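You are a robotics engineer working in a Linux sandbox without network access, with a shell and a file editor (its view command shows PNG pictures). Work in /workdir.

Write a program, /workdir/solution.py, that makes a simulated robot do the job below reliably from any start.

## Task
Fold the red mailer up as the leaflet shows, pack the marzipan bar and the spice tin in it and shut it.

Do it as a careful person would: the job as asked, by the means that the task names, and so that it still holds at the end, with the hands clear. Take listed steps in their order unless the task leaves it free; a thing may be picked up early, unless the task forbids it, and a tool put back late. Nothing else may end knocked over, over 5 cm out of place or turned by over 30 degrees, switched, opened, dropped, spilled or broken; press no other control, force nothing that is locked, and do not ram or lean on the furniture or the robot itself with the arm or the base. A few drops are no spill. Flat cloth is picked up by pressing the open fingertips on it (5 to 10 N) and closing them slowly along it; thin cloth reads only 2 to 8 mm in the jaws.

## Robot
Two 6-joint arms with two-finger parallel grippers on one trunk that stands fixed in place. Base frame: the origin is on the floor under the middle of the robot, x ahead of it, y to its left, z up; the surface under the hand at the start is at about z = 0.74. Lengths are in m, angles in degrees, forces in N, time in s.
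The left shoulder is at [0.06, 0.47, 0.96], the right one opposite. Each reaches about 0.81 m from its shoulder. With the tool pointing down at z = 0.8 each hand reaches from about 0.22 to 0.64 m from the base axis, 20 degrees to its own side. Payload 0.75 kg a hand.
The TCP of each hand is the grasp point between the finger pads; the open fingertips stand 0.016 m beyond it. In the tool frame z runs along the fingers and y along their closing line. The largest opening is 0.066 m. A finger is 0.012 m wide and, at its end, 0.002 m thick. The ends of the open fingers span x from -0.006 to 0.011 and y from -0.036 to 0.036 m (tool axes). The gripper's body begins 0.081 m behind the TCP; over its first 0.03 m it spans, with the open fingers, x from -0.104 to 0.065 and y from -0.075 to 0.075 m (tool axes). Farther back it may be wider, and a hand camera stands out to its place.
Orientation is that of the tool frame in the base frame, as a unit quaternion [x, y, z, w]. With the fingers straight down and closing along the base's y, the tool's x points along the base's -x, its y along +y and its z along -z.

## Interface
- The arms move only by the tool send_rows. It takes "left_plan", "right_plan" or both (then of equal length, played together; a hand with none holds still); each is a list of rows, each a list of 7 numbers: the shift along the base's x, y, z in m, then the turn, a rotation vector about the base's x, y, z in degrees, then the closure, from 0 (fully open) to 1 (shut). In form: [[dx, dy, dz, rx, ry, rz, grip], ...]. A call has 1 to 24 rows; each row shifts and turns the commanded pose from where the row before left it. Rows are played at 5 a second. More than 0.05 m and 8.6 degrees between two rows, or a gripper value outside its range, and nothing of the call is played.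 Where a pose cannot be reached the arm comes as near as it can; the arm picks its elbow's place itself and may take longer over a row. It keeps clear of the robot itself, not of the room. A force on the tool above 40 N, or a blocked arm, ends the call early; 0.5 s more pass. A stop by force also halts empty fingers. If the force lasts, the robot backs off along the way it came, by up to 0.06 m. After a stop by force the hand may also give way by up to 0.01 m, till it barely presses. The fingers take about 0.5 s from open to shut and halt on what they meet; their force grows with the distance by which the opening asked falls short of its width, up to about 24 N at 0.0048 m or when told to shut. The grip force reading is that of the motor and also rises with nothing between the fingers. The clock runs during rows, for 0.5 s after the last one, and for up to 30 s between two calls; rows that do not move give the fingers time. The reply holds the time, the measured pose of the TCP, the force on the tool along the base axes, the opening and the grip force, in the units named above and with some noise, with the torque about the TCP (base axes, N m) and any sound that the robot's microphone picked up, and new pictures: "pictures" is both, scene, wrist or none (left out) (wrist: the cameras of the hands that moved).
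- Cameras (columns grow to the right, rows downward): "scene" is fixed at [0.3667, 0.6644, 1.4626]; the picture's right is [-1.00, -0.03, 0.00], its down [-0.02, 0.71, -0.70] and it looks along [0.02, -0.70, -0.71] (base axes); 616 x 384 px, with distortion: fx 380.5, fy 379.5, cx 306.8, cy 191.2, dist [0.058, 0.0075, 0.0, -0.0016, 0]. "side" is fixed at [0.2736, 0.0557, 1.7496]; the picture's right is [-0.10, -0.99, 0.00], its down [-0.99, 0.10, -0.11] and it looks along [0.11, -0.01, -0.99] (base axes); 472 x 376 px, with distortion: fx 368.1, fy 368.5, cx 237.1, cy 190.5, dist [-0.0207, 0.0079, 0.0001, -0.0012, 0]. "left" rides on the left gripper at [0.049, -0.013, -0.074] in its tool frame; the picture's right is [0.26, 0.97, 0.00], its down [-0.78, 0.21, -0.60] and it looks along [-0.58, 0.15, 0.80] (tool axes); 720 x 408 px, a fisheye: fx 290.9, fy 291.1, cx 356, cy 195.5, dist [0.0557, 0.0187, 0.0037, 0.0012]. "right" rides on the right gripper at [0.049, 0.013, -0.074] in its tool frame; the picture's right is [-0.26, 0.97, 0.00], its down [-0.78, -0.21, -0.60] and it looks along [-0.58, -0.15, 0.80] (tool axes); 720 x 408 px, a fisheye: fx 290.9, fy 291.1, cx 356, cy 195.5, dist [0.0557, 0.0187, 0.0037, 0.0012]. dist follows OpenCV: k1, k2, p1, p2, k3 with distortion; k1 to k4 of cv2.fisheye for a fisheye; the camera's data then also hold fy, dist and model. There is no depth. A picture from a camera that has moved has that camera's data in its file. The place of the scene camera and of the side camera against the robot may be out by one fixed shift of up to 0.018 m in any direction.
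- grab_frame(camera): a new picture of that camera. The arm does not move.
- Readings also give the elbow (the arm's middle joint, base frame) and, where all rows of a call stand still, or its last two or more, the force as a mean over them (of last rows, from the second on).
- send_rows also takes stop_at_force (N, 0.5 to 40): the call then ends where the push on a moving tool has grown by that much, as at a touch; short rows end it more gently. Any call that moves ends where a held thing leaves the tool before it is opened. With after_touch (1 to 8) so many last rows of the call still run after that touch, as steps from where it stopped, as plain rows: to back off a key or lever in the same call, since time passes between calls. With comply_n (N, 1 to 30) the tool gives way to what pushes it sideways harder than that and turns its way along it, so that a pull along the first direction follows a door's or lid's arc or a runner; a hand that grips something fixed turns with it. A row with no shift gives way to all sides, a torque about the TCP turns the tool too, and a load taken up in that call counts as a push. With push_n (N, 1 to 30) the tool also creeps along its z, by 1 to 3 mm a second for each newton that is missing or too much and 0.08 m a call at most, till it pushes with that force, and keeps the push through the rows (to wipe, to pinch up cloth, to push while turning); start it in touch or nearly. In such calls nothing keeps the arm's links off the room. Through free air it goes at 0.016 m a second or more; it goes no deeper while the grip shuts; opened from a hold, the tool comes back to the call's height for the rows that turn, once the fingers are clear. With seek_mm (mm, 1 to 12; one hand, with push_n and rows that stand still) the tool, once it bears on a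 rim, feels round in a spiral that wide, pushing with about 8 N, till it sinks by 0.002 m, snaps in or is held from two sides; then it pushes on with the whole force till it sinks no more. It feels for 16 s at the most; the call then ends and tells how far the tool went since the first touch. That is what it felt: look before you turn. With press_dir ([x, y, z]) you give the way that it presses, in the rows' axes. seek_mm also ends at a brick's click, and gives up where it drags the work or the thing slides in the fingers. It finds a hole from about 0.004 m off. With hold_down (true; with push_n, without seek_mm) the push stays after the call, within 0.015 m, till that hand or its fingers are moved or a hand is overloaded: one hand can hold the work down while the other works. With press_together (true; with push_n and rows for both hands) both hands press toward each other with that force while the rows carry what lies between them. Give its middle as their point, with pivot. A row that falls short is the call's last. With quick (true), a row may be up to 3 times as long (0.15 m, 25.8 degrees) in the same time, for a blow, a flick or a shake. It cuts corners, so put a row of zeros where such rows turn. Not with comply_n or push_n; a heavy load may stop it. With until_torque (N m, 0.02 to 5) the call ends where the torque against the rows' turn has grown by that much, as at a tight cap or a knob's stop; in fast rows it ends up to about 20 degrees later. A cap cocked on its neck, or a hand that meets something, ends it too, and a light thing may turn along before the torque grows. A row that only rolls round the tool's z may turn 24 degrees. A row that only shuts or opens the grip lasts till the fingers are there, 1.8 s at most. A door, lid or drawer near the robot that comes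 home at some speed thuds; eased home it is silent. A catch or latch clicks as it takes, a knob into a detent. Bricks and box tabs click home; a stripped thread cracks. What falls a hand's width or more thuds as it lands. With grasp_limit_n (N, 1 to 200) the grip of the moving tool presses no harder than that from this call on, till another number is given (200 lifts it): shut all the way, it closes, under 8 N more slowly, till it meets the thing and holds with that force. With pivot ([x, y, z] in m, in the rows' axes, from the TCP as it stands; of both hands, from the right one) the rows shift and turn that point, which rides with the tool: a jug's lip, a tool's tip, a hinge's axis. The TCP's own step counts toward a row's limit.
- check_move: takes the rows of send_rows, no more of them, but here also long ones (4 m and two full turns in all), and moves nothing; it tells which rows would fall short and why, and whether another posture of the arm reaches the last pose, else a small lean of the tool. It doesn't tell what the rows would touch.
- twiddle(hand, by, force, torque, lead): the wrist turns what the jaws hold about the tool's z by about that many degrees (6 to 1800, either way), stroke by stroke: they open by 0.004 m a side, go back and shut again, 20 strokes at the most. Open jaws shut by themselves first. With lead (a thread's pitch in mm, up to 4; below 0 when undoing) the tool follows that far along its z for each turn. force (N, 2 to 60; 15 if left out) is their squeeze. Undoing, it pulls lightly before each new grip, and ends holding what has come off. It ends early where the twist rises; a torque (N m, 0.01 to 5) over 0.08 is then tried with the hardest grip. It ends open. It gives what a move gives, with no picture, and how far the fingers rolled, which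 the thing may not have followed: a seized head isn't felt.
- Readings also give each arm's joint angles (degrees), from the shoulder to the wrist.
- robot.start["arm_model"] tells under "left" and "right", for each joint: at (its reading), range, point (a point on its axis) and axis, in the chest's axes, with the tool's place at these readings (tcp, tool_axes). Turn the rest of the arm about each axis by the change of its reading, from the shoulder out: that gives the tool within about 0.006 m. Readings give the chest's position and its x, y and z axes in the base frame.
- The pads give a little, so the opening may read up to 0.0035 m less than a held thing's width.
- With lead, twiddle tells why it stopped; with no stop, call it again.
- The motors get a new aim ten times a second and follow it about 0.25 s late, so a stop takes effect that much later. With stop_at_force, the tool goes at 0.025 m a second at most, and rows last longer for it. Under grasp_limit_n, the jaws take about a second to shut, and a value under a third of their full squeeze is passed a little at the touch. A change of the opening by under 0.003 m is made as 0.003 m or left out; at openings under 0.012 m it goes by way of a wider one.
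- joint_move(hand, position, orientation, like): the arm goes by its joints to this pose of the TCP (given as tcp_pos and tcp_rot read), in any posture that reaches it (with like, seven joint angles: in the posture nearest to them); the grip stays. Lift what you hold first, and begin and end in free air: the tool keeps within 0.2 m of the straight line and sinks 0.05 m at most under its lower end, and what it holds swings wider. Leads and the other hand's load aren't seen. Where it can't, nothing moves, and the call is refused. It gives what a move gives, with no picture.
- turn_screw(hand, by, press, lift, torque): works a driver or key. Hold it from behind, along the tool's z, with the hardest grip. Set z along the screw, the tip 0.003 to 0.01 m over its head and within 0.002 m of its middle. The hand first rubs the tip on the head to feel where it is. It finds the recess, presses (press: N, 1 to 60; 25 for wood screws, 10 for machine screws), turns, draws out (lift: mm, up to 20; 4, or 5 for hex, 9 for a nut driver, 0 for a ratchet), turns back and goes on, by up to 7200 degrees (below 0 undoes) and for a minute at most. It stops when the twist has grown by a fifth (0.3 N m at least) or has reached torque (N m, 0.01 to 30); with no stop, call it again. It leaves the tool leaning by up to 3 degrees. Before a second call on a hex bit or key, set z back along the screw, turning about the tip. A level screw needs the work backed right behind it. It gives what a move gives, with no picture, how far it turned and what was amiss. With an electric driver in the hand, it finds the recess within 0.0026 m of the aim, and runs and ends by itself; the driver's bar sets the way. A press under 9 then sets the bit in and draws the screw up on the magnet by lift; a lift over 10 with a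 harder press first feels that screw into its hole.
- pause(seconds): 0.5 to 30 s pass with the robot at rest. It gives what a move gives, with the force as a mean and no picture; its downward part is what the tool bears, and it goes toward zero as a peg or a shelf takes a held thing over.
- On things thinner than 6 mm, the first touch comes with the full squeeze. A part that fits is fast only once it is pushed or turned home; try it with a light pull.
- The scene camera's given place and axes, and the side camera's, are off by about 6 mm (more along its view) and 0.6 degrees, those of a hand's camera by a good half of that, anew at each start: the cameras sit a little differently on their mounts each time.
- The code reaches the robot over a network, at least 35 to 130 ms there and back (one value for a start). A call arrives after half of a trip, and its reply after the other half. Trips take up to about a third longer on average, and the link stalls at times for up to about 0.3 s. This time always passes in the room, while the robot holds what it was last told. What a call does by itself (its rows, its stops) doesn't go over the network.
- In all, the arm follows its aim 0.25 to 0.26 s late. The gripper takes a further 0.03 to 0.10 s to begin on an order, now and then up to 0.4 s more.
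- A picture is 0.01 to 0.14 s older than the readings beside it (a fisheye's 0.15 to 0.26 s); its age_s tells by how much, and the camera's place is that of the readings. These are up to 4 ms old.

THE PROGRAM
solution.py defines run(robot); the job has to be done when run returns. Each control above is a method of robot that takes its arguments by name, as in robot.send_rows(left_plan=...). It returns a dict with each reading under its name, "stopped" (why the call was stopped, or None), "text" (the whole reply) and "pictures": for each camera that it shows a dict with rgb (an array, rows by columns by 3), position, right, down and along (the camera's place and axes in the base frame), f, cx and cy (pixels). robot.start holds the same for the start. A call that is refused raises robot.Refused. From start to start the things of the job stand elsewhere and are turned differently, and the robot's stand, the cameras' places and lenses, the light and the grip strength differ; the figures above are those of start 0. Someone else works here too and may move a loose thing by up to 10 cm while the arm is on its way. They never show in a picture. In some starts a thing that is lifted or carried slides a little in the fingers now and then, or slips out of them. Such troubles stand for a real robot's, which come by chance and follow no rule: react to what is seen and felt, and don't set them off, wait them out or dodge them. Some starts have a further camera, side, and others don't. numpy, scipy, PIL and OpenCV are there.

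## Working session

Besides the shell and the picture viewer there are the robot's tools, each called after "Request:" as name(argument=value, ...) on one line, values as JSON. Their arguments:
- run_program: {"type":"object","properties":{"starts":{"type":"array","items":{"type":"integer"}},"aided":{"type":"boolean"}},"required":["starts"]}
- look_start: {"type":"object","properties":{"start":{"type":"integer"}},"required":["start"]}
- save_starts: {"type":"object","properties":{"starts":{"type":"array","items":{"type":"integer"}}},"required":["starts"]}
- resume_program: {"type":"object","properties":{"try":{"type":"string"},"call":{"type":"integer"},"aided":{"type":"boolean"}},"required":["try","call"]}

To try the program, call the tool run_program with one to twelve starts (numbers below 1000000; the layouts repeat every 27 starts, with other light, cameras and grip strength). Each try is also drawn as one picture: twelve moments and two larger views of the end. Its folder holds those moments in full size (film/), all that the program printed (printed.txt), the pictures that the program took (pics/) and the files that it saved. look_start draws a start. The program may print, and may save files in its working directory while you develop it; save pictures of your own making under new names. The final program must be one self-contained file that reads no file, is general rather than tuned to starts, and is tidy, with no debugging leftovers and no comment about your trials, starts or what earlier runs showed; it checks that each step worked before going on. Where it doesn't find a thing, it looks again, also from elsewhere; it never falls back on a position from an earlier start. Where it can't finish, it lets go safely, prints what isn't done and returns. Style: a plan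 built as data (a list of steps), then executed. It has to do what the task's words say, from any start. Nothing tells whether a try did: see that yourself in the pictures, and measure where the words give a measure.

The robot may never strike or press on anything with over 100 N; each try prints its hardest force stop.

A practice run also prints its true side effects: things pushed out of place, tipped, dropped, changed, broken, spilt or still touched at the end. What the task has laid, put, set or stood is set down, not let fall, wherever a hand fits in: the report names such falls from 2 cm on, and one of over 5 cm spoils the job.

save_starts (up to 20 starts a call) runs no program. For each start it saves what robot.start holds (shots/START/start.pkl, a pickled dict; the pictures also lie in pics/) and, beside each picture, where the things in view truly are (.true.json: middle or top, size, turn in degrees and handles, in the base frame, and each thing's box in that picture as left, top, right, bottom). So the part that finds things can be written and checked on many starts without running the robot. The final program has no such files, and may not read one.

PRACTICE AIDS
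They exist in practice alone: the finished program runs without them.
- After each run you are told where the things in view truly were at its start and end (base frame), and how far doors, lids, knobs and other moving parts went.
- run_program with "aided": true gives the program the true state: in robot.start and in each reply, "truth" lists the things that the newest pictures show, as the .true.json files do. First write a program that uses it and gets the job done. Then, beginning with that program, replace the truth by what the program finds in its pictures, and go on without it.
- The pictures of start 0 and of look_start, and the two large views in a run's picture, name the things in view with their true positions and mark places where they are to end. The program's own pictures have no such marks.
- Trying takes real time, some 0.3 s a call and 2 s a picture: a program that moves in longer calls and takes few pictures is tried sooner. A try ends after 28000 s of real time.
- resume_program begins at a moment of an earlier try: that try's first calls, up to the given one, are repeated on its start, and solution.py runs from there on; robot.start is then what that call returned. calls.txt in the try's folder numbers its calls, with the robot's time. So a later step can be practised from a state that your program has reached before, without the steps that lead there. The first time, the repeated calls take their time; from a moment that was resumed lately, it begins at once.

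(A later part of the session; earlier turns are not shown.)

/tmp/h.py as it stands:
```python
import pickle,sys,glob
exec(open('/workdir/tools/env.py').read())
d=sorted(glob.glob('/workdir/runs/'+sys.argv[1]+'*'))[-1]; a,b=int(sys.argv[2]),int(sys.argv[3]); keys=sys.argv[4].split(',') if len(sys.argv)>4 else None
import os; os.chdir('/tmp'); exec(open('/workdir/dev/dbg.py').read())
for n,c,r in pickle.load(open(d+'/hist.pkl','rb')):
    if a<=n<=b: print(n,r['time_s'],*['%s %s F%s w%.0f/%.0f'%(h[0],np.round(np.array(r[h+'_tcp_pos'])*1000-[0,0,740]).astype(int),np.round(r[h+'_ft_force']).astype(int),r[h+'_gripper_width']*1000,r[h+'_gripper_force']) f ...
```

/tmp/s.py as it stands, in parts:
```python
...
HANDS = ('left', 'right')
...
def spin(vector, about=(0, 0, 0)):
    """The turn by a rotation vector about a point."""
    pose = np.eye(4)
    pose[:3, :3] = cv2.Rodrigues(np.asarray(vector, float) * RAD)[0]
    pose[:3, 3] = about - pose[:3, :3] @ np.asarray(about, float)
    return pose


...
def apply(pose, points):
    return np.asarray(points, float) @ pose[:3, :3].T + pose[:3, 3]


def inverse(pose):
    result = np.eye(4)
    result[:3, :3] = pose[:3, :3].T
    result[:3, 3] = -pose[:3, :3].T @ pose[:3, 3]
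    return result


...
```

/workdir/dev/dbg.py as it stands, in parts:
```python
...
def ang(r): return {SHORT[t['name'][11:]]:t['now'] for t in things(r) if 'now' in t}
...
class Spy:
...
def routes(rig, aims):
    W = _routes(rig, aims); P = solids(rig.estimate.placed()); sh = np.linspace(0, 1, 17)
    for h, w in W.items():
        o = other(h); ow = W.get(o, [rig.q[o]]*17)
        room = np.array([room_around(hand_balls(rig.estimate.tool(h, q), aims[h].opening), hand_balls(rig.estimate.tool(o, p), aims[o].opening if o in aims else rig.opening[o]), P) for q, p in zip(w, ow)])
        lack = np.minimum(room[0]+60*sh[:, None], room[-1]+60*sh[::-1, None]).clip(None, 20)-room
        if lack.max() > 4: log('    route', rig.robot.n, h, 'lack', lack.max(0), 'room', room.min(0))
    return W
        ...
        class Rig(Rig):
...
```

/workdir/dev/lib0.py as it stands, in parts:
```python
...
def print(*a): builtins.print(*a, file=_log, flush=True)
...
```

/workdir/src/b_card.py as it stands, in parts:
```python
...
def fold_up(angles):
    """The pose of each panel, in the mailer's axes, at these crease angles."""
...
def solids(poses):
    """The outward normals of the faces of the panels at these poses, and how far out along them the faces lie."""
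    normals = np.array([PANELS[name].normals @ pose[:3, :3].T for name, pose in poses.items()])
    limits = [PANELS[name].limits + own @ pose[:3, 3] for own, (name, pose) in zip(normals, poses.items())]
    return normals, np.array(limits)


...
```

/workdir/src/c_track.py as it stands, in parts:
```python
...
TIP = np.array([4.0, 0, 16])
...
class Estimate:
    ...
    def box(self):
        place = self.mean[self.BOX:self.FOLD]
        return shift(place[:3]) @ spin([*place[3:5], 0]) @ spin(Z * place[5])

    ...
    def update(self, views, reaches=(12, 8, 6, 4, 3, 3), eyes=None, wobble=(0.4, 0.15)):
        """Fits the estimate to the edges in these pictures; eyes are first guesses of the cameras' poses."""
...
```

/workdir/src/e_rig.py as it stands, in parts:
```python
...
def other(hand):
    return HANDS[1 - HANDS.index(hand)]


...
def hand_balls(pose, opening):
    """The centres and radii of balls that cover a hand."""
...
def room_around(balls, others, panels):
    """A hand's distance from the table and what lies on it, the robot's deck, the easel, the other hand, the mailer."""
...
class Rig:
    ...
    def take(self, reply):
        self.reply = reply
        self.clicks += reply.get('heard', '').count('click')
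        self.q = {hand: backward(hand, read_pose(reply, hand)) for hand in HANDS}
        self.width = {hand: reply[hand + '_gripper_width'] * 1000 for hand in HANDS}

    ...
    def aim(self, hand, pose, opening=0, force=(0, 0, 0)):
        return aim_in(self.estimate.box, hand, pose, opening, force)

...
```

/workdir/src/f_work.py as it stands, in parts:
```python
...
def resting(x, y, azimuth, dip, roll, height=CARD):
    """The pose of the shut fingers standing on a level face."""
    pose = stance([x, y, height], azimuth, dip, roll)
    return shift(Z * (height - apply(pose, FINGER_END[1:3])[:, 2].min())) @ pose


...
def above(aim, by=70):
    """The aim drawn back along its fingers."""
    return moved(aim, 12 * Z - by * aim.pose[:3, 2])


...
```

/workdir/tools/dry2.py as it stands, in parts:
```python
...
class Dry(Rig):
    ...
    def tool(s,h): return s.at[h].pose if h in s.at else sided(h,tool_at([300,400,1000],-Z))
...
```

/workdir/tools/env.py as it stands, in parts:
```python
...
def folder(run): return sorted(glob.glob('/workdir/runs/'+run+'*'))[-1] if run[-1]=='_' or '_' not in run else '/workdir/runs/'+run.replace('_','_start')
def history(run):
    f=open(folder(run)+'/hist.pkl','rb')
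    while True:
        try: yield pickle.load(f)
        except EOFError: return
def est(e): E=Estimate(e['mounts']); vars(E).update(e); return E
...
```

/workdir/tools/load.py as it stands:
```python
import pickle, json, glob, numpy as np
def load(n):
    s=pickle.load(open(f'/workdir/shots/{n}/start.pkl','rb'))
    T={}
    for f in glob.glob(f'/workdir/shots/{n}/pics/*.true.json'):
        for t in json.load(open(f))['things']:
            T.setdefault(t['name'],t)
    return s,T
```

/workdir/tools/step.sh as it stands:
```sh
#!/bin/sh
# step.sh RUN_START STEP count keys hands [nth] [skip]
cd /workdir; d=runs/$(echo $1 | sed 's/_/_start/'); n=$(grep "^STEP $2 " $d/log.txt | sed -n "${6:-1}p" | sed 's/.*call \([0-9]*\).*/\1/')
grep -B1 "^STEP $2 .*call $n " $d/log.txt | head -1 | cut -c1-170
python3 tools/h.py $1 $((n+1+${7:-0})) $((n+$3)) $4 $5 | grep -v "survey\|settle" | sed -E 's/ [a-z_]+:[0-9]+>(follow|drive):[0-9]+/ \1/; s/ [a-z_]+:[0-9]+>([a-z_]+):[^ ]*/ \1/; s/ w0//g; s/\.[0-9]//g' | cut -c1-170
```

```bash
cd /workdir; cat dev/dbg.py; cat tools/env.py; cat tools/h.py
```

```text
# ======================= development only
import pickle, builtins, base64, zlib, time
np.set_printoptions(precision=1, suppress=True, linewidth=200, formatter={'float': lambda v: '%.1f' % v, 'int': str})
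_log = open('log.txt','w')
def log(*a): builtins.print(*a, file=_log, flush=True)
SHORT = {'front wall':'F','back wall':'B','lid':'lid','tuck flap':'tuck'}
for _a in ('left','right'):
    for _b,_c in (('front ear','fe'),('back ear','be'),('outer wall','o'),('wall top','t'),('inner wall','i'),('lid wing','w')): SHORT[_a+' '+_b]=_a[0].upper()+_c
LONG = {v: k.replace('front wall','front').replace('back wall','back').replace(' flap','').replace('outer wall','outer').replace('inner wall','inner').replace('wall top','top').replace('lid wing','wing') for k, v in SHORT.items()}
def things(r):
    T = r.get('truth') or []
    return T['things'] if isinstance(T, dict) else T
def ang(r): return {SHORT[t['name'][11:]]:t['now'] for t in things(r) if 'now' in t}
def tr(r, keys=None):
    m = [t for t in things(r) if t['name']=='red mailer']; a = ang(r)
    m = '(%.0f,%.0f,%.0f y%.0f t%s)' % (*np.array(m[0]['centre'])*1000, m[0]['yaw']+90, m[0]['tilt']) if m else ''
    return m+' '+' '.join('%s=%.1f' % (k, a[k]) for k in (keys or sorted(a)) if k in a and (keys or abs(a[k])>0.5))
class Spy:
    def __init__(s, robot): s.r = robot; s.start = robot.start; s.Refused = robot.Refused; s.n = 0; s.rig = None; s.f = open('hist.pkl','wb'); s.step = ''; s.last = robot.start; s.known = {}
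    def __getattr__(s, k):
        def f(**a):
            try: r = getattr(s.r, k)(**a)
            except s.Refused as e: log('   REFUSED', k, str(e)[:300]); raise
            s.n += 1; fr = sys._getframe(1); where = []
            while fr and fr.f_code.co_name != 'attempt': where.append('%s:%d' % (fr.f_code.co_name, fr.f_lineno)); fr = fr.f_back
            for l in r.get('text','').split('\n'):
                if not l.startswith(('stops so far','left_','right_','time_s','chest','left joints','right joints')) and k != 'grab_frame' and l: log('   TEXT', s.n, l[:200])
            if r.get('truth'): s.last = r
            s.known.update({t['name']: t for t in things(r)})
            if s.rig and 'left_tcp_pos' in r:
                g = s.rig; B = inverse(g.estimate.box)
                tips = {h: (apply(B@g.estimate.tool(h, backward(h, read_pose(r, h))), TIP), apply(B@g.aimed(h).pose, TIP)) for h in HANDS}
                pickle.dump((s.n, k, s.step, where[::-1], tips, g.estimate.place, {h: (g.sent[h], g.goal[h], g.force[h], g.load[h], g.bias[h]) for h in HANDS}, {k: v for k, v in r.items() if k not in ('pictures','text')}), s.f); s.f.flush()
            return r
        return f
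import sys
def keep(rig, index):
    d = {k: v for k, v in vars(rig).items() if k not in ('robot','reply','estimate')}
    pickle.dump((d, vars(rig.estimate), rig.robot.n, index, rig.reply['time_s'], rig.reply['left_tcp_pos'][0]), open('state_%04d.pkl' % rig.robot.n,'wb'))
def off_truth(rig, keys=()):
    E = rig.estimate; r = rig.robot.last; m = [t for t in things(r) if t['name']=='red mailer']; A = {LONG[k]: v for k, v in ang(r).items()}; B = {v: k for k, v in LONG.items()}
    s = 'place %s' % E.place
    if m: s += ' err %s t%s' % (E.place-[m[0]['centre'][0]*1000, m[0]['centre'][1]*1000, m[0]['yaw']+90], m[0]['tilt'])
    return s+' '+' '.join('%s=%.0f/%s' % (B[k], v, '%.0f' % A[k] if k in A else '?') for k, v in E.angles.items() if k in keys or k.replace('top','outer').replace('inner','outer') in keys or abs(v-A.get(k, v)) > 7)
_look = Rig.look
def look(rig, hand):
    v = _look(rig, hand); v.n = rig.robot.n; GRABS.append(v.n); return v
GRABS = []
Rig.look = look
def dump(rig, tag, views, *rest):
    pickle.dump(([(v.hand, v.n, {k: x for k, x in v.picture.items() if k != 'rgb'}, v.q, v.opening) for v in views], [vars(x) if isinstance(x, Estimate) else x for x in rest], rig.robot.last.get('truth')), open('%s_%04d.pkl' % (tag, rig.robot.n),'wb'))
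RIG = [None]
_attempt, _survey, _fitted, _press_down, _approach, _find_item, _find_held, _renew, _calibrated = attempt, survey, fitted, press_down, approach, find_item, find_held, Rig.renew, calibrated
def attempt(rig, step):
    index = PLAN.index(step); rig.robot.step = step.name
    keep(rig, index)
    if index >= STOP: raise SystemExit
    log('STEP', index, step.name, 'call', rig.robot.n, 't', rig.reply['time_s'])
    amiss = _attempt(rig, step)
    if amiss: log('  AMISS', amiss)
    return amiss
def survey(rig, creases, guesses, *more):
    _survey(rig, creases, guesses, *more); log('  survey', rig.robot.n, off_truth(rig, creases))
def fitted(estimate, views, creases, starts):
    found = _fitted(estimate, views, creases, starts); ok = fits(found, views)
    dump(RIG[0], 'fit' if ok else 'nofit', views, estimate, found, creases, starts)
    b, g = found.agreement(views)
    if not ok or g > 0.08*b: log('    fit', ok, b, g, found.place)
    return found
def calibrated(estimate, views):
    for i, v in enumerate(views): v.n = GRABS[i-len(views)]
    found = _calibrated(estimate, views); dump(RIG[0], 'cal', views, estimate, found); old = RIG[0].estimate; RIG[0].estimate = found
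    log('  cal', [tuple(map(int, found.agreement([v]))) for v in views], off_truth(RIG[0])); RIG[0].estimate = old; return found
def press_down(rig, spots, force):
    try: _press_down(rig, spots, force)
    finally:
        if any(abs(rig.miss(h)).max() > 4 for h in spots): log('    pressed', rig.robot.n, *[(h[0], rig.miss(h)) for h in spots])
def confirm(rig, hands):
    views = [rig.look(hand) for hand in hands]; b, g = rig.estimate.agreement(views, 12, carried_by('lid')); dump(rig, 'app', views, rig.estimate)
    if g > 10: log('    approach', rig.robot.n, b, g)
    if g > max(25, b): raise Trouble('the mailer is not where it was')
    return views
def find_item(estimate, views, item, height=0.0):
    p = _find_item(estimate, views, item, height); rig = RIG[0]; t = rig.robot.known.get(item.name); dump(rig, 'item', views, estimate, item.name, height); d = ''
    if t and p is not None: d = p-[t['centre'][0]*1000, t['centre'][1]*1000, t['yaw']]; d[2] = (d[2]+90) % 180-90
    log('    item', rig.robot.n, item.name[:5], p, 'err', d, '' if not t or t['tilt'] < 3 else 'tilt %s' % t['tilt']); return p
def find_held(estimate, view, item, grasp):
    g = _find_held(estimate, view, item, grasp); rig = RIG[0]; t = rig.robot.known.get(item.name); dump(rig, 'held', [view], estimate, item.name, grasp); d = ''
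    if t: d = apply(estimate.tool(view.hand, view.q)@inverse(g), [0,0,9])-np.array(t['centre'])*1000
    log('    held', rig.robot.n, 'w %.1f' % rig.width[item.hand], apply(g, TIP), rotation_vector(g@inverse(grasp)), 'err', d, t and t['tilt']); return g
def renew(rig, hand):
    before = rig.q[hand]-rig.goal[hand]; _renew(rig, hand); rig.robot.n > 6 and log('    renew', rig.robot.n, hand, before, '->', rig.q[hand]-rig.goal[hand])
Rig.renew = renew
_routes = Rig.routes
def routes(rig, aims):
    W = _routes(rig, aims); P = solids(rig.estimate.placed()); sh = np.linspace(0, 1, 17)
    for h, w in W.items():
        o = other(h); ow = W.get(o, [rig.q[o]]*17)
        room = np.array([room_around(hand_balls(rig.estimate.tool(h, q), aims[h].opening), hand_balls(rig.estimate.tool(o, p), aims[o].opening if o in aims else rig.opening[o]), P) for q, p in zip(w, ow)])
        lack = np.minimum(room[0]+60*sh[:, None], room[-1]+60*sh[::-1, None]).clip(None, 20)-room
        if lack.max() > 4: log('    route', rig.robot.n, h, 'lack', lack.max(0), 'room', room.min(0))
    return W
Rig.routes = routes
_run = run; STOP = 99; STATES = {}
def run(robot):
    spy = Spy(robot)
    if robot.start['time_s'] < 1:
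        global Rig
        class Rig(Rig):
            def __init__(s, r): super().__init__(r); spy.rig = RIG[0] = s
        with suppress(SystemExit): _run(spy)
    else:
        t, p = robot.start['time_s'], robot.start['left_tcp_pos'][0]
        d, e, spy.n, index = pickle.loads(zlib.decompress(base64.b64decode(STATES[min(STATES, key=lambda k: abs(k[0]-t)+abs(k[1]-p)*100)])))[:4]
        rig = spy.rig = RIG[0] = Rig.__new__(Rig); rig.failures, rig.astray = 0, set(); vars(rig).update(d); rig.robot = spy; rig.take(robot.start); rig.estimate = Estimate(e['mounts']); vars(rig.estimate).update(e)
        with suppress(SystemExit): log('LEFT OVER', [s.name for s in carry_out(rig, PLAN[START if 'START' in globals() else index:])])
    log('END', spy.n, RIG[0].reply['time_s'], tr(spy.last))
import sys, glob, pickle, time, json
sys.path.insert(0,'/workdir/tools')
for _f in sorted(glob.glob('/workdir/src/[a-y]_*.py')): exec(compile(open(_f).read(),_f,'exec'))
from load import load
np.set_printoptions(precision=2, suppress=True, linewidth=200)
def draw(E, view, eye=None):
    im=view.picture['rgb'][...,::-1].copy(); eye=E.camera(view) if eye is None else eye
    P,U,N,O,free,band=E.edges(view,eye)
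    for u,f,b in zip(U,free,band): cv2.circle(im,(int(round(u[0])),int(round(u[1]))),1,(0,255,255) if f else (0,255,0) if b>2 else (255,255,255),-1)
    return im[::-1,::-1].copy()
def sheet(ims,cols=2,name='out/a.png',width=1600):
    ims=list(ims)
    while len(ims)%cols: ims.append(np.zeros_like(ims[0]))
    g=np.vstack([np.hstack(ims[i:i+cols]) for i in range(0,len(ims),cols)])
    if g.shape[1]>width: g=cv2.resize(g,None,fx=width/g.shape[1],fy=width/g.shape[1],interpolation=cv2.INTER_AREA)
    cv2.imwrite('/workdir/'+name,g)
def saved(f):
    h,pic,q,w,e,truth,qs,ws=pickle.load(open(f,'rb')); E=Estimate(e['mounts']); vars(E).update(e); return View(h,pic,q,w,E.mounts[h]),E,truth

import os; _cwd=os.getcwd(); os.chdir('/tmp'); exec(open('/workdir/dev/dbg.py').read().split('class Spy')[0]); os.chdir(_cwd)
def true_place(T):
    m=[t for t in things({'truth':T}) if t['name']=='red mailer']
    return np.array([m[0]['centre'][0]*1000,m[0]['centre'][1]*1000,m[0]['yaw']+90]) if m else None
def true_angles(T): return {LONG[k]:v for k,v in ang({'truth':T}).items()}
BRIEF={v:k for k,v in LONG.items()}
def folder(run): return sorted(glob.glob('/workdir/runs/'+run+'*'))[-1] if run[-1]=='_' or '_' not in run else '/workdir/runs/'+run.replace('_','_start')
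def history(run):
    f=open(folder(run)+'/hist.pkl','rb')
    while True:
        try: yield pickle.load(f)
        except EOFError: return
def est(e): E=Estimate(e['mounts']); vars(E).update(e); return E
def dumped(f):
    vs,rest,truth=pickle.load(open(f,'rb')); rest=[est(x) if isinstance(x,dict) and 'mounts' in x else x for x in rest]; d=os.path.dirname(f)
    grabs=[int(l.split()[0]) for l in open(d+'/calls.txt') if 'grab_frame' in l]; files=[f for f in sorted(glob.glob(d+'/pics/*.png'),key=lambda f:int(os.path.basename(f).split('_')[0])) if not os.path.basename(f).startswith('000')]
    name=dict(zip(grabs[::-1],files[::-1]))
    return [View(h,dict(p,rgb=cv2.imread(name[n])[...,::-1].copy()),q,w,rest[0].mounts[h]) for h,n,p,q,w in vs],rest,truth
# h.py RUN a b keys hands
import pickle,sys,glob
exec(open('/workdir/tools/env.py').read())
np.set_printoptions(formatter={'float':lambda v:'%.0f'%v})
a,b=int(sys.argv[2]),int(sys.argv[3]); keys=sys.argv[4].split(',') if len(sys.argv)>4 else None; hs=sys.argv[5] if len(sys.argv)>5 else 'lr'
for n,k,step,where,tips,place,c,r in history(sys.argv[1]):
    if a<=n<=b and k!='grab_frame': print(n,'>'.join(w for w in where if w.split(':')[0] not in('call','send','_attempt','attempt'))[:44],*['%s%s m%s w%.0f'%(h[0],tips[h][0],tips[h][0]-tips[h][1],r[h+'_gripper_width']*1000) for h in HANDS if h[0] in hs],tr(r,keys))
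```

```bash
cd /workdir; for s in 33 36; do echo "== $s"; sed -n '/^STEP 3 /,/^STEP 4 /p' runs/060_start$s/log.txt | cut -c1-200 | head -20;  sed -n '/^STEP 14 /,/^STEP 18 /p' runs/060_start$s/log.txt | grep -v "item\|held" | cut -c1-200 | head -24; done; python3 tools/h.py 060_33 48 84 Lw,lid,B l | sed -E 's/ [a-z_]+:[0-9]+>/ /g' | cut -c1-130
```

```text
== 33
STEP 3 raise the back wall call 46 t 74.5
  survey 86 place [336.8 8.9 5.5] err [1.8 -2.1 -0.5] t0 B=0/-0 lid=-0/? Lw=28/?
  AMISS ["the finger slips off the wing's edge"]
STEP 3 raise the back wall call 86 t 139.2
  survey 119 place [337.4 10.9 5.7] err [2.4 -2.1 -0.3] t0 B=50/? lid=-1/? Lw=28/28
STEP 4 fold the back wall up call 119 t 193.0
STEP 14 roll the left side in and lock it call 503 t 926.7
   TEXT 536 heard: click, click
    renew 542 left [-0.8 -0.8 1.2 -1.0 -1.0 1.1] -> [-0.1 -0.7 1.2 0.3 -0.4 0.0]
    renew 543 right [-0.0 0.5 0.2 -0.3 -0.2 -0.7] -> [-0.0 0.5 0.2 -0.3 -0.1 -0.1]
    fit True 917 75 [418.5 -3.0 2.6]
  survey 548 place [418.5 -3.0 2.6] err [2.5 -1.0 0.6] t0 F=89/? B=90/? Lfe=92/90 Lbe=88/90 Lo=92/90 Lt=89/80 Li=90/99 Lw=28/90 Ri=91/98
STEP 15 pack the spice tin call 548 t 995.0
    approach 575 75 11
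    fit True 872 74 [419.4 -4.1 2.6]
  survey 582 place [419.4 -4.1 2.6] err [3.4 -2.1 0.6] t0 B=90/? Lt=89/80 Li=90/99 Lw=28/90 Ri=91/98
STEP 16 pack the marzipan bar call 582 t 1073.9
    approach 602 0 52
  survey 619 place [416.0 29.0 -6.8] err [3.0 -3.0 0.2] t0 B=91/? Lt=89/80 Li=90/99 Lw=28/90 Ri=91/98
  AMISS ['the mailer is not where it was']
STEP 16 pack the marzipan bar call 619 t 1156.5
    approach 637 0 52
  survey 656 place [413.8 52.1 -19.0] err [2.8 -2.9 0.0] t0 B=91/? Lt=89/80 Li=90/99 Lw=28/90 Ri=91/98
  AMISS ['the mailer is not where it was']
STEP 16 pack the marzipan bar call 656 t 1243.0
    approach 674 0 50
  survey 693 place [415.4 79.0 -30.1] err [2.4 -4.0 -0.1] t0 B=91/? Lt=89/80 Li=90/99 Lw=28/90 Ri=91/98
  AMISS ['the mailer is not where it was']
STEP 16 pack the marzipan bar call 693 t 1331.7
  survey 722 place [413.4 72.9 -30.9] err [3.4 -2.1 0.1] t0 B=91/? Lt=89/80 Li=90/99 Lw=28/90 Ri=91/98
== 36
STEP 3 raise the back wall call 52 t 87.9
  survey 68 place [347.7 0.1 6.1] err [0.7 2.1 0.1] t0 
  survey 109 place [347.4 1.6 5.3] err [1.4 2.6 0.3] t0 B=0/-0 lid=-0/? Lw=26/?
  AMISS ["the finger slips off the wing's edge"]
STEP 3 raise the back wall call 109 t 185.5
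  survey 142 place [348.2 2.1 5.3] err [1.2 2.1 0.3] t0 B=50/? lid=0/? Lw=27/26
STEP 4 fold the back wall up call 142 t 240.4
STEP 14 roll the left side in and lock it call 525 t 988.3
   TEXT 559 heard: click, click
    fit True 959 97 [418.4 -0.5 -1.7]
  survey 568 place [418.4 -0.5 -1.7] err [1.4 1.5 0.3] t0 F=89/? B=90/? Lfe=89/90 Lbe=88/90 Lo=91/90 Lt=89/81 Li=90/98 Lw=29/66
STEP 15 pack the spice tin call 568 t 1055.5
    fit True 936 80 [418.4 0.5 -1.7]
  survey 602 place [418.4 0.5 -1.7] err [1.4 2.5 0.3] t0 B=90/? Lt=89/81 Li=90/98 Lw=28/66
STEP 16 pack the marzipan bar call 602 t 1135.4
    fit True 936 80 [419.0 -0.2 -2.3]
  survey 636 place [419.0 -0.2 -2.3] err [2.0 1.8 -0.3] t0 B=90/? Lt=89/81 Li=90/98 Lw=28/66
STEP 17 fold the left wing in call 636 t 1204.4
    fit True 942 93 [407.1 -2.1 -3.6]
  survey 651 place [407.1 -2.1 -3.6] err [1.1 1.9 0.4] t0 B=90/? Lt=88/81 Li=91/98 Lw=30/69
  survey 680 place [408.1 -2.5 -3.6] err [2.1 1.5 0.4] t0 lid=-4/? Lw=91/89
STEP 18 fold the right wing in call 680 t 1288.2
50 open_wing:1306>hold:1141>pre l[188 115 59] m[2 -0 1] w66 (335,11,742 y6 t0) Lw=0.0 lid=0.0 B=-0.0
51 open_wing:1308>follow:975 l[186 113 13] m[-0 2 -1] w66 (335,11,742 y6 t0) Lw=0.0 lid=0.0 B=-0.0
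52 open_wing:1309>settle:1064 l[186 110 13] m[0 -1 -1] w66 (335,11,742 y6 t0) Lw=0.0 lid=0.0 B=-0.0
53 open_wing:1309>settle:1064 l[187 112 15] m[1 0 1] w66 (335,11,742 y6 t0) Lw=0.0 lid=0.0 B=-0.0
54 open_wing:1309>settle:1064 l[183 113 11] m[-3 2 -3] w66 (335,11,742 y6 t0) Lw=0.0 lid=0.0 B=-0.0
55 open_wing:1310>follow:975 l[185 112 8] m[-1 1 -0] w66 (335,11,742 y6 t0) Lw=0.0 lid=0.0 B=-0.0
56 open_wing:1312>follow:975 l[185 106 9] m[-1 -1 0] w66 (335,11,742 y6 t0) Lw=0.0 lid=0.0 B=-0.0
57 open_wing:1314>follow:975 l[174 77 44] m[-12 -12 -3] w66 (335,11,742 y6 t0) Lw=6.4 lid=0.0 B=-0.0
58 open_wing:1317>follow:975 l[186 106 44] m[0 0 1] w66 (335,11,742 y6 t0) Lw=6.4 lid=0.0 B=-0.0
59 open_wing:1320>follow:975 l[186 119 34] m[0 0 1] w66 (335,11,742 y6 t0) Lw=6.4 lid=0.0 B=-0.0
60 open_wing:1308>follow:975 l[184 114 16] m[-2 -0 2] w66 (335,11,742 y6 t0) Lw=6.4 lid=0.0 B=-0.0
61 open_wing:1309>settle:1064 l[186 114 14] m[0 -0 -0] w66 (335,11,742 y6 t0) Lw=6.4 lid=0.0 B=-0.0
62 open_wing:1310>follow:975 l[187 114 8] m[1 -0 -0] w66 (335,11,742 y6 t0) Lw=6.4 lid=0.0 B=-0.0
63 open_wing:1312>follow:975 l[186 105 9] m[0 -2 0] w66 (335,11,742 y6 t0) Lw=6.2 lid=0.0 B=-0.0
64 open_wing:1314>follow:975 l[185 87 39] m[-1 -1 -6] w66 (335,11,742 y6 t0) Lw=48.0 lid=0.0 B=-0.0
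65 open_wing:1317>follow:975 l[189 110 35] m[3 1 -0] w66 (335,11,742 y6 t0) Lw=21.2 lid=0.0 B=-0.0
66 open_wing:1320>follow:975 l[188 119 33] m[2 0 0] w66 (335,11,742 y6 t0) Lw=21.2 lid=0.0 B=-0.0
67 open_wing:1308>follow:975 l[185 113 14] m[-1 0 -0] w66 (335,11,742 y6 t0) Lw=21.2 lid=0.0 B=-0.0
68 open_wing:1310>follow:975 l[187 112 8] m[1 -0 -0] w66 (335,11,742 y6 t0) Lw=21.2 lid=0.0 B=-0.0
69 open_wing:1312>follow:975 l[180 93 9] m[-6 -14 1] w66 (335,11,742 y6 t0) Lw=27.4 lid=0.0 B=-0.0
70 open_wing:1314>follow:975 l[178 72 31] m[-8 -8 -6] w66 (335,11,742 y6 t0) Lw=60.4 lid=0.0 B=-0.0
71 open_wing:1317>follow:975 l[189 96 32] m[3 0 -1] w66 (335,11,742 y6 t0) Lw=34.9 lid=0.0 B=-0.0
72 open_wing:1320>follow:975 l[189 119 32] m[3 0 -1] w66 (335,11,742 y6 t0) Lw=28.0 lid=0.0 B=-0.0
73 retrace:1049 l[188 114 57] m[2 -1 -1] w66 (335,11,742 y6 t0) Lw=28.0 lid=0.0 B=-0.0
74 retrace:1049 l[189 114 58] m[2 -2 1] w66 (335,11,742 y6 t0) Lw=28.0 lid=0.0 B=-0.0
75 survey:1246>look_from:1225>swing l[-5 163 190] m[0 -2 -0] w66 (335,11,742 y6 t0) Lw=28.0
78 survey:1246>look_from:1225>swing l[6 280 109] m[1 0 -1] w66 (335,11,742 y6 t0) Lw=28.0
81 survey:1246>look_from:1225>swing l[0 200 329] m[0 -0 -1] w66 (335,11,742 y6 t0) Lw=28.0
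84 survey:1246>look_from:1225>swing l[-58 170 188] m[2 0 -2] w66 (335,11,742 y6 t0) B=-0.0
```

```bash
cd /workdir; cat > /tmp/w.py <<'E'
exec(open('/workdir/tools/env.py').read())
for s in range(30,42):
    last={}; seq=[]
    H=list(history('060_%d'%s))
    for n,k,step,where,tips,place,c,r in H:
        a=ang(r)
        if 'Lw' in a: last[step]=(a['Lw'],a.get('Rw'),a.get('lid'))
    print(s,' '.join('%s:%.0f/%.0f'%(k.split()[0][:4]+k.split()[2][:1],v[0],v[2] or 0) for k,v in last.items() if k.split()[0] in('raise','roll','lift','bend','pack') and 'tuck' not in k))
E
python3 /tmp/w.py
```

```text
30 raisb:14/0 liftr:13/0 bendr:13/0 rollr:13/0 liftl:13/0 bendl:13/0 rolll:13/0 packs:13/0 packm:13/0
31 raisb:15/0 liftr:14/0 bendr:14/0 rollr:14/0 liftl:14/0 bendl:14/0 rolll:14/0 packs:14/0 packm:14/0
32 raisb:16/0 liftr:16/0 bendr:15/0 rollr:15/0 liftl:15/0 bendl:15/0 rolll:14/0 packs:14/0 packm:14/0
33 raisb:28/0 liftr:27/0 bendr:27/0 rollr:27/0 liftl:28/0 bendl:28/0 rolll:90/0 packs:90/0 packm:90/0
34 raisb:17/0 liftr:16/0 bendr:16/0 rollr:16/0 liftl:16/0 bendl:16/0 rolll:13/0 packs:13/0 packm:13/0
35 raisb:14/0 liftr:13/0 bendr:13/0 rollr:13/0 liftl:13/0 bendl:13/0 rolll:13/0 packs:13/0 packm:13/0
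36 raisb:26/0 liftr:26/0 bendr:26/0 rollr:26/0 liftl:26/0 bendl:26/0 rolll:66/0 packs:66/0 packm:66/0
37 raisb:12/0 liftr:11/0 bendr:11/0 rollr:11/0 liftl:11/0 bendl:11/0 rolll:11/0 packs:11/0 packm:11/0
38 raisb:15/0 liftr:14/0 bendr:14/0 rollr:14/0 liftl:14/0 bendl:14/0 rolll:14/0 packs:14/0 packm:14/0
39 raisb:17/0 liftr:16/0 bendr:16/0 rollr:16/0 liftl:16/0 bendl:16/0 rolll:14/0 packs:14/0 packm:14/0
40 raisb:15/0 liftr:14/0 bendr:14/0 rollr:14/0 liftl:14/0 bendl:14/0 rolll:14/0 packs:14/0 packm:14/0
41 raisb:15/0 liftr:15/0 bendr:15/0 rollr:15/0 liftl:14/0 bendl:14/0 rolll:12/0 packs:12/0 packm:12/0
```

```bash
cd /workdir; cat > /tmp/w.py <<'E'
exec(open('/workdir/tools/env.py').read())
for d in sorted(glob.glob('/workdir/runs/05[5-9]_start*')+glob.glob('/workdir/runs/060_start*')):
    run=os.path.basename(d).replace('start','')
    if not os.path.exists(d+'/hist.pkl'): continue
    H=[h for h in history(run) if h[3] and any(w.startswith('open_wing') for w in h[3]) and h[1]!='grab_frame']
    if not H: continue
    lines=sorted({int([w for w in h[3] if w.startswith('open_wing')][0].split(':')[1]) for h in H})
    out=[]
    for i,(n,k,step,where,tips,place,c,r) in enumerate(H):
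        t,g=tips['left']
        if g[2]>25 and g[1]<100 and i and H[i-1][4]['left'][1][2]<20:
            p=H[i-1][4]['left'][0]
            out.append('r0=%.0f h=%.0f m%s Lw=%.0f'%(p[1]+32-87,np.hypot(t[1]+32-87,t[2]-p[2]),np.round(t-g).astype(int),ang(r).get('Lw',-1)))
    print(run,' | '.join(out))
E
python3 /tmp/w.py
```

```text
055_15 r0=54 h=54 m[2 10 -13] Lw=32
055_16 r0=53 h=53 m[1 10 -12] Lw=31
055_17 r0=53 h=53 m[3 11 -15] Lw=28
055_18 r0=53 h=53 m[1 12 -15] Lw=28
056_13 r0=52 h=52 m[0 8 -9] Lw=33
056_14 r0=52 h=52 m[1 6 -6] Lw=37
056_15 r0=52 h=40 m[-11 -12 -5] Lw=6 | r0=49 h=45 m[0 1 -6] Lw=46
056_17 r0=51 h=52 m[3 7 -8] Lw=35
056_18 r0=53 h=53 m[1 10 -12] Lw=31
056_19 r0=52 h=52 m[1 6 -7] Lw=36
056_21 r0=52 h=52 m[1 6 -7] Lw=37
056_22 r0=52 h=52 m[2 6 -7] Lw=37
057_19 r0=52 h=52 m[1 6 -6] Lw=38
057_21 r0=52 h=52 m[2 5 -5] Lw=39
057_22 r0=52 h=52 m[1 5 -4] Lw=39
057_23 r0=52 h=52 m[2 7 -8] Lw=35
057_24 r0=52 h=52 m[2 8 -8] Lw=34
057_25 r0=52 h=52 m[3 7 -9] Lw=35
057_26 r0=53 h=53 m[2 7 -7] Lw=36
057_27 r0=52 h=38 m[-14 -13 -7] Lw=7 | r0=51 h=45 m[-2 0 -7] Lw=48
057_28 r0=53 h=53 m[1 6 -6] Lw=39
057_29 r0=52 h=53 m[2 6 -5] Lw=38
060_30 r0=52 h=52 m[2 8 -9] Lw=34
060_31 r0=51 h=51 m[1 6 -7] Lw=36
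060_32 r0=53 h=53 m[2 6 -6] Lw=38
060_33 r0=51 h=42 m[-12 -12 -3] Lw=6 | r0=50 h=45 m[-1 -1 -6] Lw=48 | r0=38 h=27 m[-8 -8 -6] Lw=60
060_34 r0=53 h=53 m[1 5 -5] Lw=40
060_35 r0=52 h=52 m[1 8 -10] Lw=34
060_36 r0=51 h=39 m[-12 -14 -5] Lw=8 | r0=49 h=45 m[-1 1 -6] Lw=46 | r0=40 h=30 m[-9 -6 -7] Lw=57
060_37 r0=52 h=52 m[0 10 -12] Lw=30
060_38 r0=52 h=53 m[2 7 -7] Lw=36
060_39 r0=52 h=52 m[2 5 -5] Lw=39
060_40 r0=51 h=52 m[1 7 -7] Lw=36
060_41 r0=52 h=53 m[0 7 -7] Lw=37
```

```bash
cd /workdir; python3 tools/h.py 060_33 505 541 Lw,Lo,Lt l | sed -E 's/ [a-z_]+:[0-9]+>/ /g' | cut -c1-130 | awk 'NR%2==0'; python3 tools/h.py 060_36 527 563 Lw,Lo,Lt l | sed -E 's/ [a-z_]+:[0-9]+>/ /g' | cut -c1-130 | awk 'NR%2==0'
```

```text
508 hold:1141>press_down:1978>pre l[-6 268 94] m[2 -2 2] w66 (415,0,741 y3 t0) 
510 settle:1064 l[-6 213 39] m[2 1 0] w66 (415,0,741 y3 t0) Lo=8.4 Lt=64.2
512 drive:982 l[-9 197 40] m[-1 1 1] w66 (415,0,741 y3 t0) Lo=9.4 Lt=64.6
514 drive:982 l[-6 164 39] m[2 1 0] w66 (415,0,741 y3 t0) Lo=19.6 Lt=85.9
516 drive:982 l[-7 141 38] m[1 1 -1] w66 (415,0,741 y3 t0) Lo=25.0 Lt=102.5
518 drive:982 l[-7 134 46] m[1 7 -6] w53 (416,0,741 y3 t0) Lo=26.6 Lt=105.0
520 drive:982 l[-5 109 68] m[3 0 2] w52 (416,1,741 y3 t0) Lo=60.2 Lt=80.4
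522 drive:982 l[-10 84 75] m[-2 -4 2] w56 (416,1,741 y3 t0) Lo=84.1 Lt=62.8
524 drive:982 l[-9 73 64] m[-1 -2 1] w56 (416,1,741 y3 t0) Lw=94.6 Lo=90.5 Lt=80.1
526 drive:982 l[-6 74 47] m[2 -1 3] w50 (416,1,741 y3 t0) Lo=90.5 Lt=98.8
528 drive:982 l[-6 84 24] m[2 2 -1] w26 (418,0,742 y2 t0) Lo=90.5 Lt=99.0
530 lift_off:1147>follow:975 l[-8 84 24] m[0 -5 4] w24 (418,-1,741 y3 t0) Lo=89.9 Lt=98.5
532 lock_side:1553>follow:975 l[-8 84 23] m[0 -5 7] w25 (418,-1,741 y3 t0) Lw=90.5 Lo=90.2 Lt=96.2
534 lock_side:1555>follow:975 l[-9 91 24] m[-1 -4 7] w8 (416,-2,743 y2 t1) Lw=90.3 Lo=89.9 Lt=71.5
536 lock_side:1561>follow:975 l[-9 91 21] m[-1 -4 4] w9 (416,-2,742 y2 t0) Lw=90.3 Lo=89.7 Lt=80.3
538 lock_side:1565>grip:1070 l[-9 90 21] m[-1 -5 4] w30 (416,-2,741 y2 t0) Lw=90.2 Lo=89.6 Lt=80.4
540 survey:1246>look_from:1225>swing l[-11 163 189] m[-6 -2 -1] w66 (416,-2,741 y2 t0) Lw=90.2 Lo=89.6 Lt=80.4
530 hold:1141>press_down:1978>pre l[-5 270 92] m[3 -0 0] w66 (415,0,741 y0 t0) 
532 settle:1064 l[-6 213 39] m[2 0 -0] w66 (415,0,741 y0 t0) Lo=6.9 Lt=62.2
534 settle:1064 l[-7 213 39] m[1 -0 0] w66 (415,0,741 y0 t0) Lo=6.9 Lt=62.2
536 drive:982 l[-7 180 40] m[1 1 1] w66 (415,0,741 y0 t0) Lo=14.0 Lt=70.9
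538 drive:982 l[-7 148 39] m[1 1 -0] w66 (415,0,741 y0 t0) Lo=21.0 Lt=96.1
540 drive:982 l[-8 134 45] m[0 3 -3] w55 (415,0,741 y0 t0) Lo=25.0 Lt=101.7
542 drive:982 l[-0 127 57] m[8 14 -5] w53 (418,-1,745 y-2 t2) Lo=31.4 Lt=99.7
544 drive:982 l[-16 78 78] m[-8 -15 7] w55 (417,0,741 y-1 t0) Lw=74.1 Lo=89.9 Lt=66.4
546 drive:982 l[-11 76 72] m[-3 -1 0] w55 (417,0,741 y-1 t0) Lw=66.8 Lo=89.2 Lt=67.5
548 drive:982 l[-6 73 58] m[2 -0 1] w55 (416,0,741 y-1 t0) Lo=87.9 Lt=89.1
550 drive:982 l[-7 75 41] m[1 -1 2] w50 (416,0,741 y-1 t0) Lo=88.5 Lt=98.7
552 drive:982 l[-9 84 23] m[-1 -5 3] w24 (417,-1,741 y-1 t0) Lo=90.0 Lt=98.7
554 follow:975 l[-9 84 24] m[-1 -5 3] w24 (417,-1,741 y-1 t0) Lo=89.8 Lt=98.6
556 lock_side:1554>follow:975 l[-6 91 24] m[2 -4 7] w10 (418,-3,742 y-2 t0) Lw=65.8 Lo=90.4 Lt=73.3
558 lock_side:1558>follow:975 l[-6 91 22] m[2 -4 6] w9 (418,-3,741 y-2 t0) Lw=65.8 Lo=89.7 Lt=78.0
560 lock_side:1562>follow:975 l[-6 91 21] m[2 -4 4] w9 (418,-3,742 y-2 t0) Lw=65.8 Lo=89.7 Lt=80.8
562 lock_side:1566>follow:975 l[-50 92 130] m[1 -2 0] w30 (417,-2,741 y-2 t0) Lw=65.8 Lo=89.6 Lt=80.8
```

```bash
cd /workdir; for s in 34 41 35; do echo == $s; tools/step.sh 060_$s 12 17 Lo,Lt,B,lid lr; done
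```

```text
== 34
  survey 437 place [422.4 1.6 2.2] err [7.4 -1.4 -0.8] t0 F=88/? B=88/? Rfe=92/90 Rbe=89/90 Ro=89/90 Rt=88/82 Ri=91/98
438 get_under l[-17 251 90] m[8 3 55] r[-4 -161 100] m[-20 -136 -42] (415,3,741 y3 t0) Lo=0 Lt=0 lid=-0
439 get_under l[-26 249 34] m[-1 1 -1] r[16 -27 142] m[-1 -2 0] (415,3,741 y3 t0) Lo=0 Lt=0 B=87 lid=-0
442 get_under l[-25 235 6] m[0 -1 1] r[104 -27 133] m[2 -2 1] (419,3,760 y3 t19) Lo=0 Lt=0 B=87 lid=-0
444 get_under l[-27 220 3] m[-2 0 -0] r[104 -27 133] m[3 -2 1] (420,2,760 y3 t19) Lo=0 Lt=0 B=87 lid=-0
445 get_under l[-26 220 3] m[-1 0 -0] r[19 -28 142] m[3 -3 -1] (420,2,759 y3 t18) Lo=0 Lt=0 lid=-0
446 swing l[-25 220 3] m[-0 -0 -0] r[-13 35 96] m[5 -3 1] (442,-6,758 y2 t17) Lo=0 Lt=0 B=87 lid=-0
447 hold l[-25 220 3] m[-0 -0 -1] r[-6 80 4] m[3 -2 -1] (429,-3,741 y-2 t0) Lo=0 Lt=0 B=88 lid=-0
448 drive l[-26 214 17] m[-1 1 -2] r[-6 80 5] m[3 -2 -1] (429,-3,741 y-2 t0) Lo=0 Lt=0 B=88 lid=-0
449 drive l[-24 206 40] m[1 0 3] r[-6 80 5] m[3 -2 -1] (429,-3,741 y-2 t0) Lo=0 Lt=0 B=88 lid=-0
450 drive l[-23 194 51] m[-2 -1 -1] r[-6 80 5] m[3 -2 -1] (429,-3,741 y-2 t0) Lo=0 Lt=0 B=88 lid=-0
451 drive l[-16 182 66] m[0 0 -0] r[-6 80 5] m[3 -2 -1] (429,-3,741 y-2 t0) Lo=0 Lt=0 B=88 lid=-0
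452 drive l[-13 166 77] m[1 -0 -0] r[-6 80 5] m[3 -2 -1] (429,-3,741 y-2 t0) Lo=0 Lt=0 B=88 lid=-0
453 drive l[-12 150 87] m[-0 0 1] r[-6 80 5] m[3 -2 -1] (429,-3,741 y-2 t0) Lo=0 Lt=0 B=88 lid=-0
454 drive l[-11 135 96] m[-1 1 -1] r[-6 80 5] m[3 -2 -1] (429,-3,741 y-2 t0) Lo=0 Lt=0 B=88 lid=-0
== 41
  survey 431 place [418.1 5.4 2.2] err [4.1 0.4 0.2] t0 F=87/? B=88/? Rfe=89/90 Rbe=89/90 Ro=90/90 Rt=88/81 Ri=90/98
432 get_under l[-15 251 97] m[10 3 62] r[-72 -110 95] m[-88 -85 -47] (414,5,741 y2 t0) Lo=0 Lt=0 lid=-0
433 get_under l[-24 247 36] m[1 -1 1] r[15 -24 142] m[-2 1 -0] (414,5,741 y2 t0) Lo=0 Lt=0 B=87 lid=-0
436 get_under l[-25 236 5] m[0 -0 1] r[102 -24 134] m[-0 1 1] (418,5,760 y2 t19) Lo=0 Lt=0 B=87 lid=-0
437 get_under l[-25 220 4] m[-0 -0 1] r[102 -24 134] m[0 1 1] (419,2,760 y2 t19) Lo=0 Lt=0 B=87 lid=-0
438 get_under l[-24 219 4] m[1 -1 0] r[15 -23 143] m[-2 2 1] (419,2,759 y2 t18) Lo=0 Lt=0 B=87 lid=-0
439 swing l[-24 219 4] m[1 -1 1] r[-18 39 96] m[0 1 1] (438,-5,758 y1 t16) Lo=0 Lt=0 B=87 lid=-0
440 hold l[-23 219 4] m[2 -1 0] r[-10 82 4] m[-1 -0 -1] (425,-2,741 y-2 t0) Lo=0 Lt=0 B=88 lid=-0
441 drive l[-25 213 19] m[0 0 -1] r[-10 82 4] m[-1 -0 -1] (425,-2,741 y-2 t0) Lo=0 Lt=0 B=88 lid=-0
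442 drive l[-24 206 37] m[1 -0 0] r[-10 82 4] m[-1 -0 -1] (425,-2,741 y-2 t0) Lo=0 Lt=0 B=88 lid=-0
443 drive l[-22 194 52] m[-1 -0 -0] r[-10 82 4] m[-1 0 -1] (425,-2,741 y-2 t0) Lo=0 Lt=0 B=88 lid=-0
444 drive l[-18 181 67] m[-1 -0 1] r[-10 82 5] m[-1 -0 -1] (425,-2,741 y-2 t0) Lo=0 Lt=0 B=88 lid=-0
445 drive l[-14 166 78] m[-0 -0 1] r[-10 82 4] m[-1 -0 -1] (425,-2,741 y-2 t0) Lo=0 Lt=0 B=88 lid=-0
446 drive l[-12 151 86] m[-1 1 -1] r[-10 82 4] m[-1 -0 -1] (425,-2,741 y-2 t0) Lo=0 Lt=0 B=88 lid=-0
447 drive l[-11 134 98] m[-1 0 1] r[-10 82 4] m[-1 -0 -1] (425,-2,741 y-2 t0) Lo=0 Lt=0 B=88 lid=-0
448 follow l[-15 263 96] m[0 0 -0] r[-10 82 4] m[-1 -0 -1] (425,-2,741 y-2 t0) Lo=0 Lt=0 B=88 lid=-0
== 35
  survey 432 place [415.0 0.8 3.0] err [3.0 -4.2 -1.0] t0 F=88/? B=88/? Rfe=88/90 Rbe=88/90 Ro=89/90 Rt=88/81 Ri=90/98
433 get_under l[-14 251 90] m[11 3 55] r[-6 -162 100] m[-22 -137 -42] (412,5,741 y4 t0) Lo=0 Lt=0 lid=-0
434 get_under l[-23 248 36] m[2 -0 1] r[15 -25 142] m[-1 0 0] (412,5,741 y4 t0) Lo=0 Lt=0 B=87 lid=-0
437 get_under l[-24 236 6] m[1 -0 2] r[102 -24 134] m[0 1 1] (415,5,760 y4 t18) Lo=0 Lt=0 B=87 lid=-0
441 get_under l[-24 220 3] m[1 0 -0] r[103 -23 134] m[1 2 2] (416,3,759 y4 t18) Lo=0 Lt=0 B=87 lid=-0
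442 get_under l[-24 220 3] m[1 -0 -0] r[15 -27 143] m[-1 -2 1] (415,3,756 y4 t15) Lo=1 Lt=0 lid=-0
443 swing l[-23 219 3] m[2 -1 -0] r[-16 37 95] m[2 -1 0] (416,2,756 y4 t15) Lo=1 Lt=0 B=87 lid=-0
444 hold l[-23 219 3] m[2 -1 -0] r[-12 81 4] m[-3 -1 -1] (414,1,741 y3 t0) Lo=5 Lt=3 B=87 lid=-0
445 drive l[-23 216 17] m[2 3 -2] r[-12 81 4] m[-3 -1 -1] (414,1,741 y3 t0) Lo=8 Lt=6 B=87 lid=-0
446 drive l[-23 208 36] m[2 2 -0] r[-12 81 4] m[-3 -1 -1] (414,1,741 y3 t0) Lo=11 Lt=12 B=87 lid=-0
447 drive l[-23 194 53] m[-1 -1 1] r[-12 81 4] m[-3 -1 -1] (414,1,741 y3 t0) Lo=13 Lt=23 B=87 lid=-0
448 drive l[-21 179 67] m[-4 -3 1] r[-12 81 4] m[-3 -1 -1] (414,1,741 y3 t0) Lo=15 Lt=35 B=87 lid=-0
449 drive l[-20 165 74] m[-6 -1 -3] r[-12 81 4] m[-3 -1 -1] (414,1,741 y3 t0) Lo=18 Lt=45 B=87 lid=-0
```

```bash
cd /workdir; cat > /tmp/r.py <<'E'
exec(open('/workdir/tools/env.py').read())
np.set_printoptions(formatter={'float':lambda v:'%.0f'%v})
for run,st,call,hand in (('060_34',437,445,'left'),('060_41',431,438,'left'),('060_35',432,442,'left')):
    d,e=pickle.load(open(folder(run)+'/state_%04d.pkl'%st,'rb'))[:2]
    rig=Rig.__new__(Rig); vars(rig).update(d); rig.estimate=est(e)
    for n,k,step,where,tips,place,c,r in history(run):
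        if n==call: break
    r.setdefault('text',''); rig.clicks=0; rig.take(r); rig.opening={h:0 for h in HANDS}
    o=other(hand); spot=rig.aim(o, resting(-9, -82, -78, 60, 187))
    tipped=solids({k: rig.estimate.box@spin(Y*18,57*X)@p for k,p in fold_up(rig.estimate.angles).items()})
    for by in (90,130):
        w=rig.routes({o:above(spot,by)})[o]; B=inverse(rig.estimate.box)
        print(run,by,[tuple(np.round(apply(B@rig.estimate.tool(o,q),TIP)).astype(int).tolist()) for q in w[::2]])
        print('   room',np.array([room_around(hand_balls(rig.estimate.tool(o,q),0),hand_balls(rig.tool(hand),0),tipped)[4] for q in w]))
    print('   down',np.array([room_around(hand_balls(above(spot,b).pose,0),hand_balls(rig.tool(hand),0),tipped)[4] for b in range(130,10,-10)]))
E
python3 /tmp/r.py
```

```text
060_34 90 [(19, -28, 142), (-8, -3, 132), (-26, 14, 124), (-40, 26, 116), (-48, 35, 110), (-52, 42, 104), (-49, 46, 100), (-40, 46, 97), (-18, 38, 95)]
   room [47 44 37 30 24 18 13 9 10 11 11 10 7 3 -3 -5 2]
060_34 130 [(19, -28, 142), (-8, -6, 136), (-26, 7, 132), (-40, 17, 128), (-49, 24, 126), (-52, 28, 125), (-51, 29, 125), (-43, 28, 127), (-23, 18, 130)]
   room [47 46 41 36 32 28 24 22 19 18 20 19 18 20 22 25 31]
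   down [31 23 15 7 2 -2 -8 -10 -18 -18 -24 -33]
060_41 90 [(15, -23, 143), (-13, 1, 134), (-30, 17, 125), (-43, 28, 117), (-51, 37, 110), (-54, 43, 104), (-50, 46, 100), (-41, 46, 97), (-18, 38, 95)]
   room [47 45 37 30 24 18 12 10 12 13 12 10 8 3 -2 -5 2]
060_41 130 [(15, -23, 143), (-13, -2, 137), (-30, 10, 133), (-43, 19, 129), (-51, 25, 126), (-54, 29, 125), (-52, 30, 125), (-43, 28, 126), (-23, 18, 130)]
   room [47 47 41 36 31 27 24 21 19 20 19 19 19 19 22 25 31]
   down [31 23 15 6 2 -2 -7 -10 -18 -19 -24 -33]
060_35 90 [(15, -27, 143), (-11, -2, 134), (-28, 14, 125), (-41, 26, 117), (-49, 35, 110), (-52, 42, 105), (-49, 45, 100), (-40, 46, 97), (-18, 38, 95)]
   room [47 45 38 31 24 19 13 10 11 12 11 10 7 3 -3 -5 2]
060_35 130 [(15, -27, 143), (-11, -5, 138), (-28, 8, 133), (-41, 17, 129), (-49, 24, 126), (-53, 28, 125), (-51, 29, 125), (-43, 28, 127), (-23, 18, 130)]
   room [47 47 41 37 32 28 25 22 20 19 20 19 18 20 22 25 31]
   down [31 23 15 7 2 -2 -8 -10 -18 -18 -24 -33]
```

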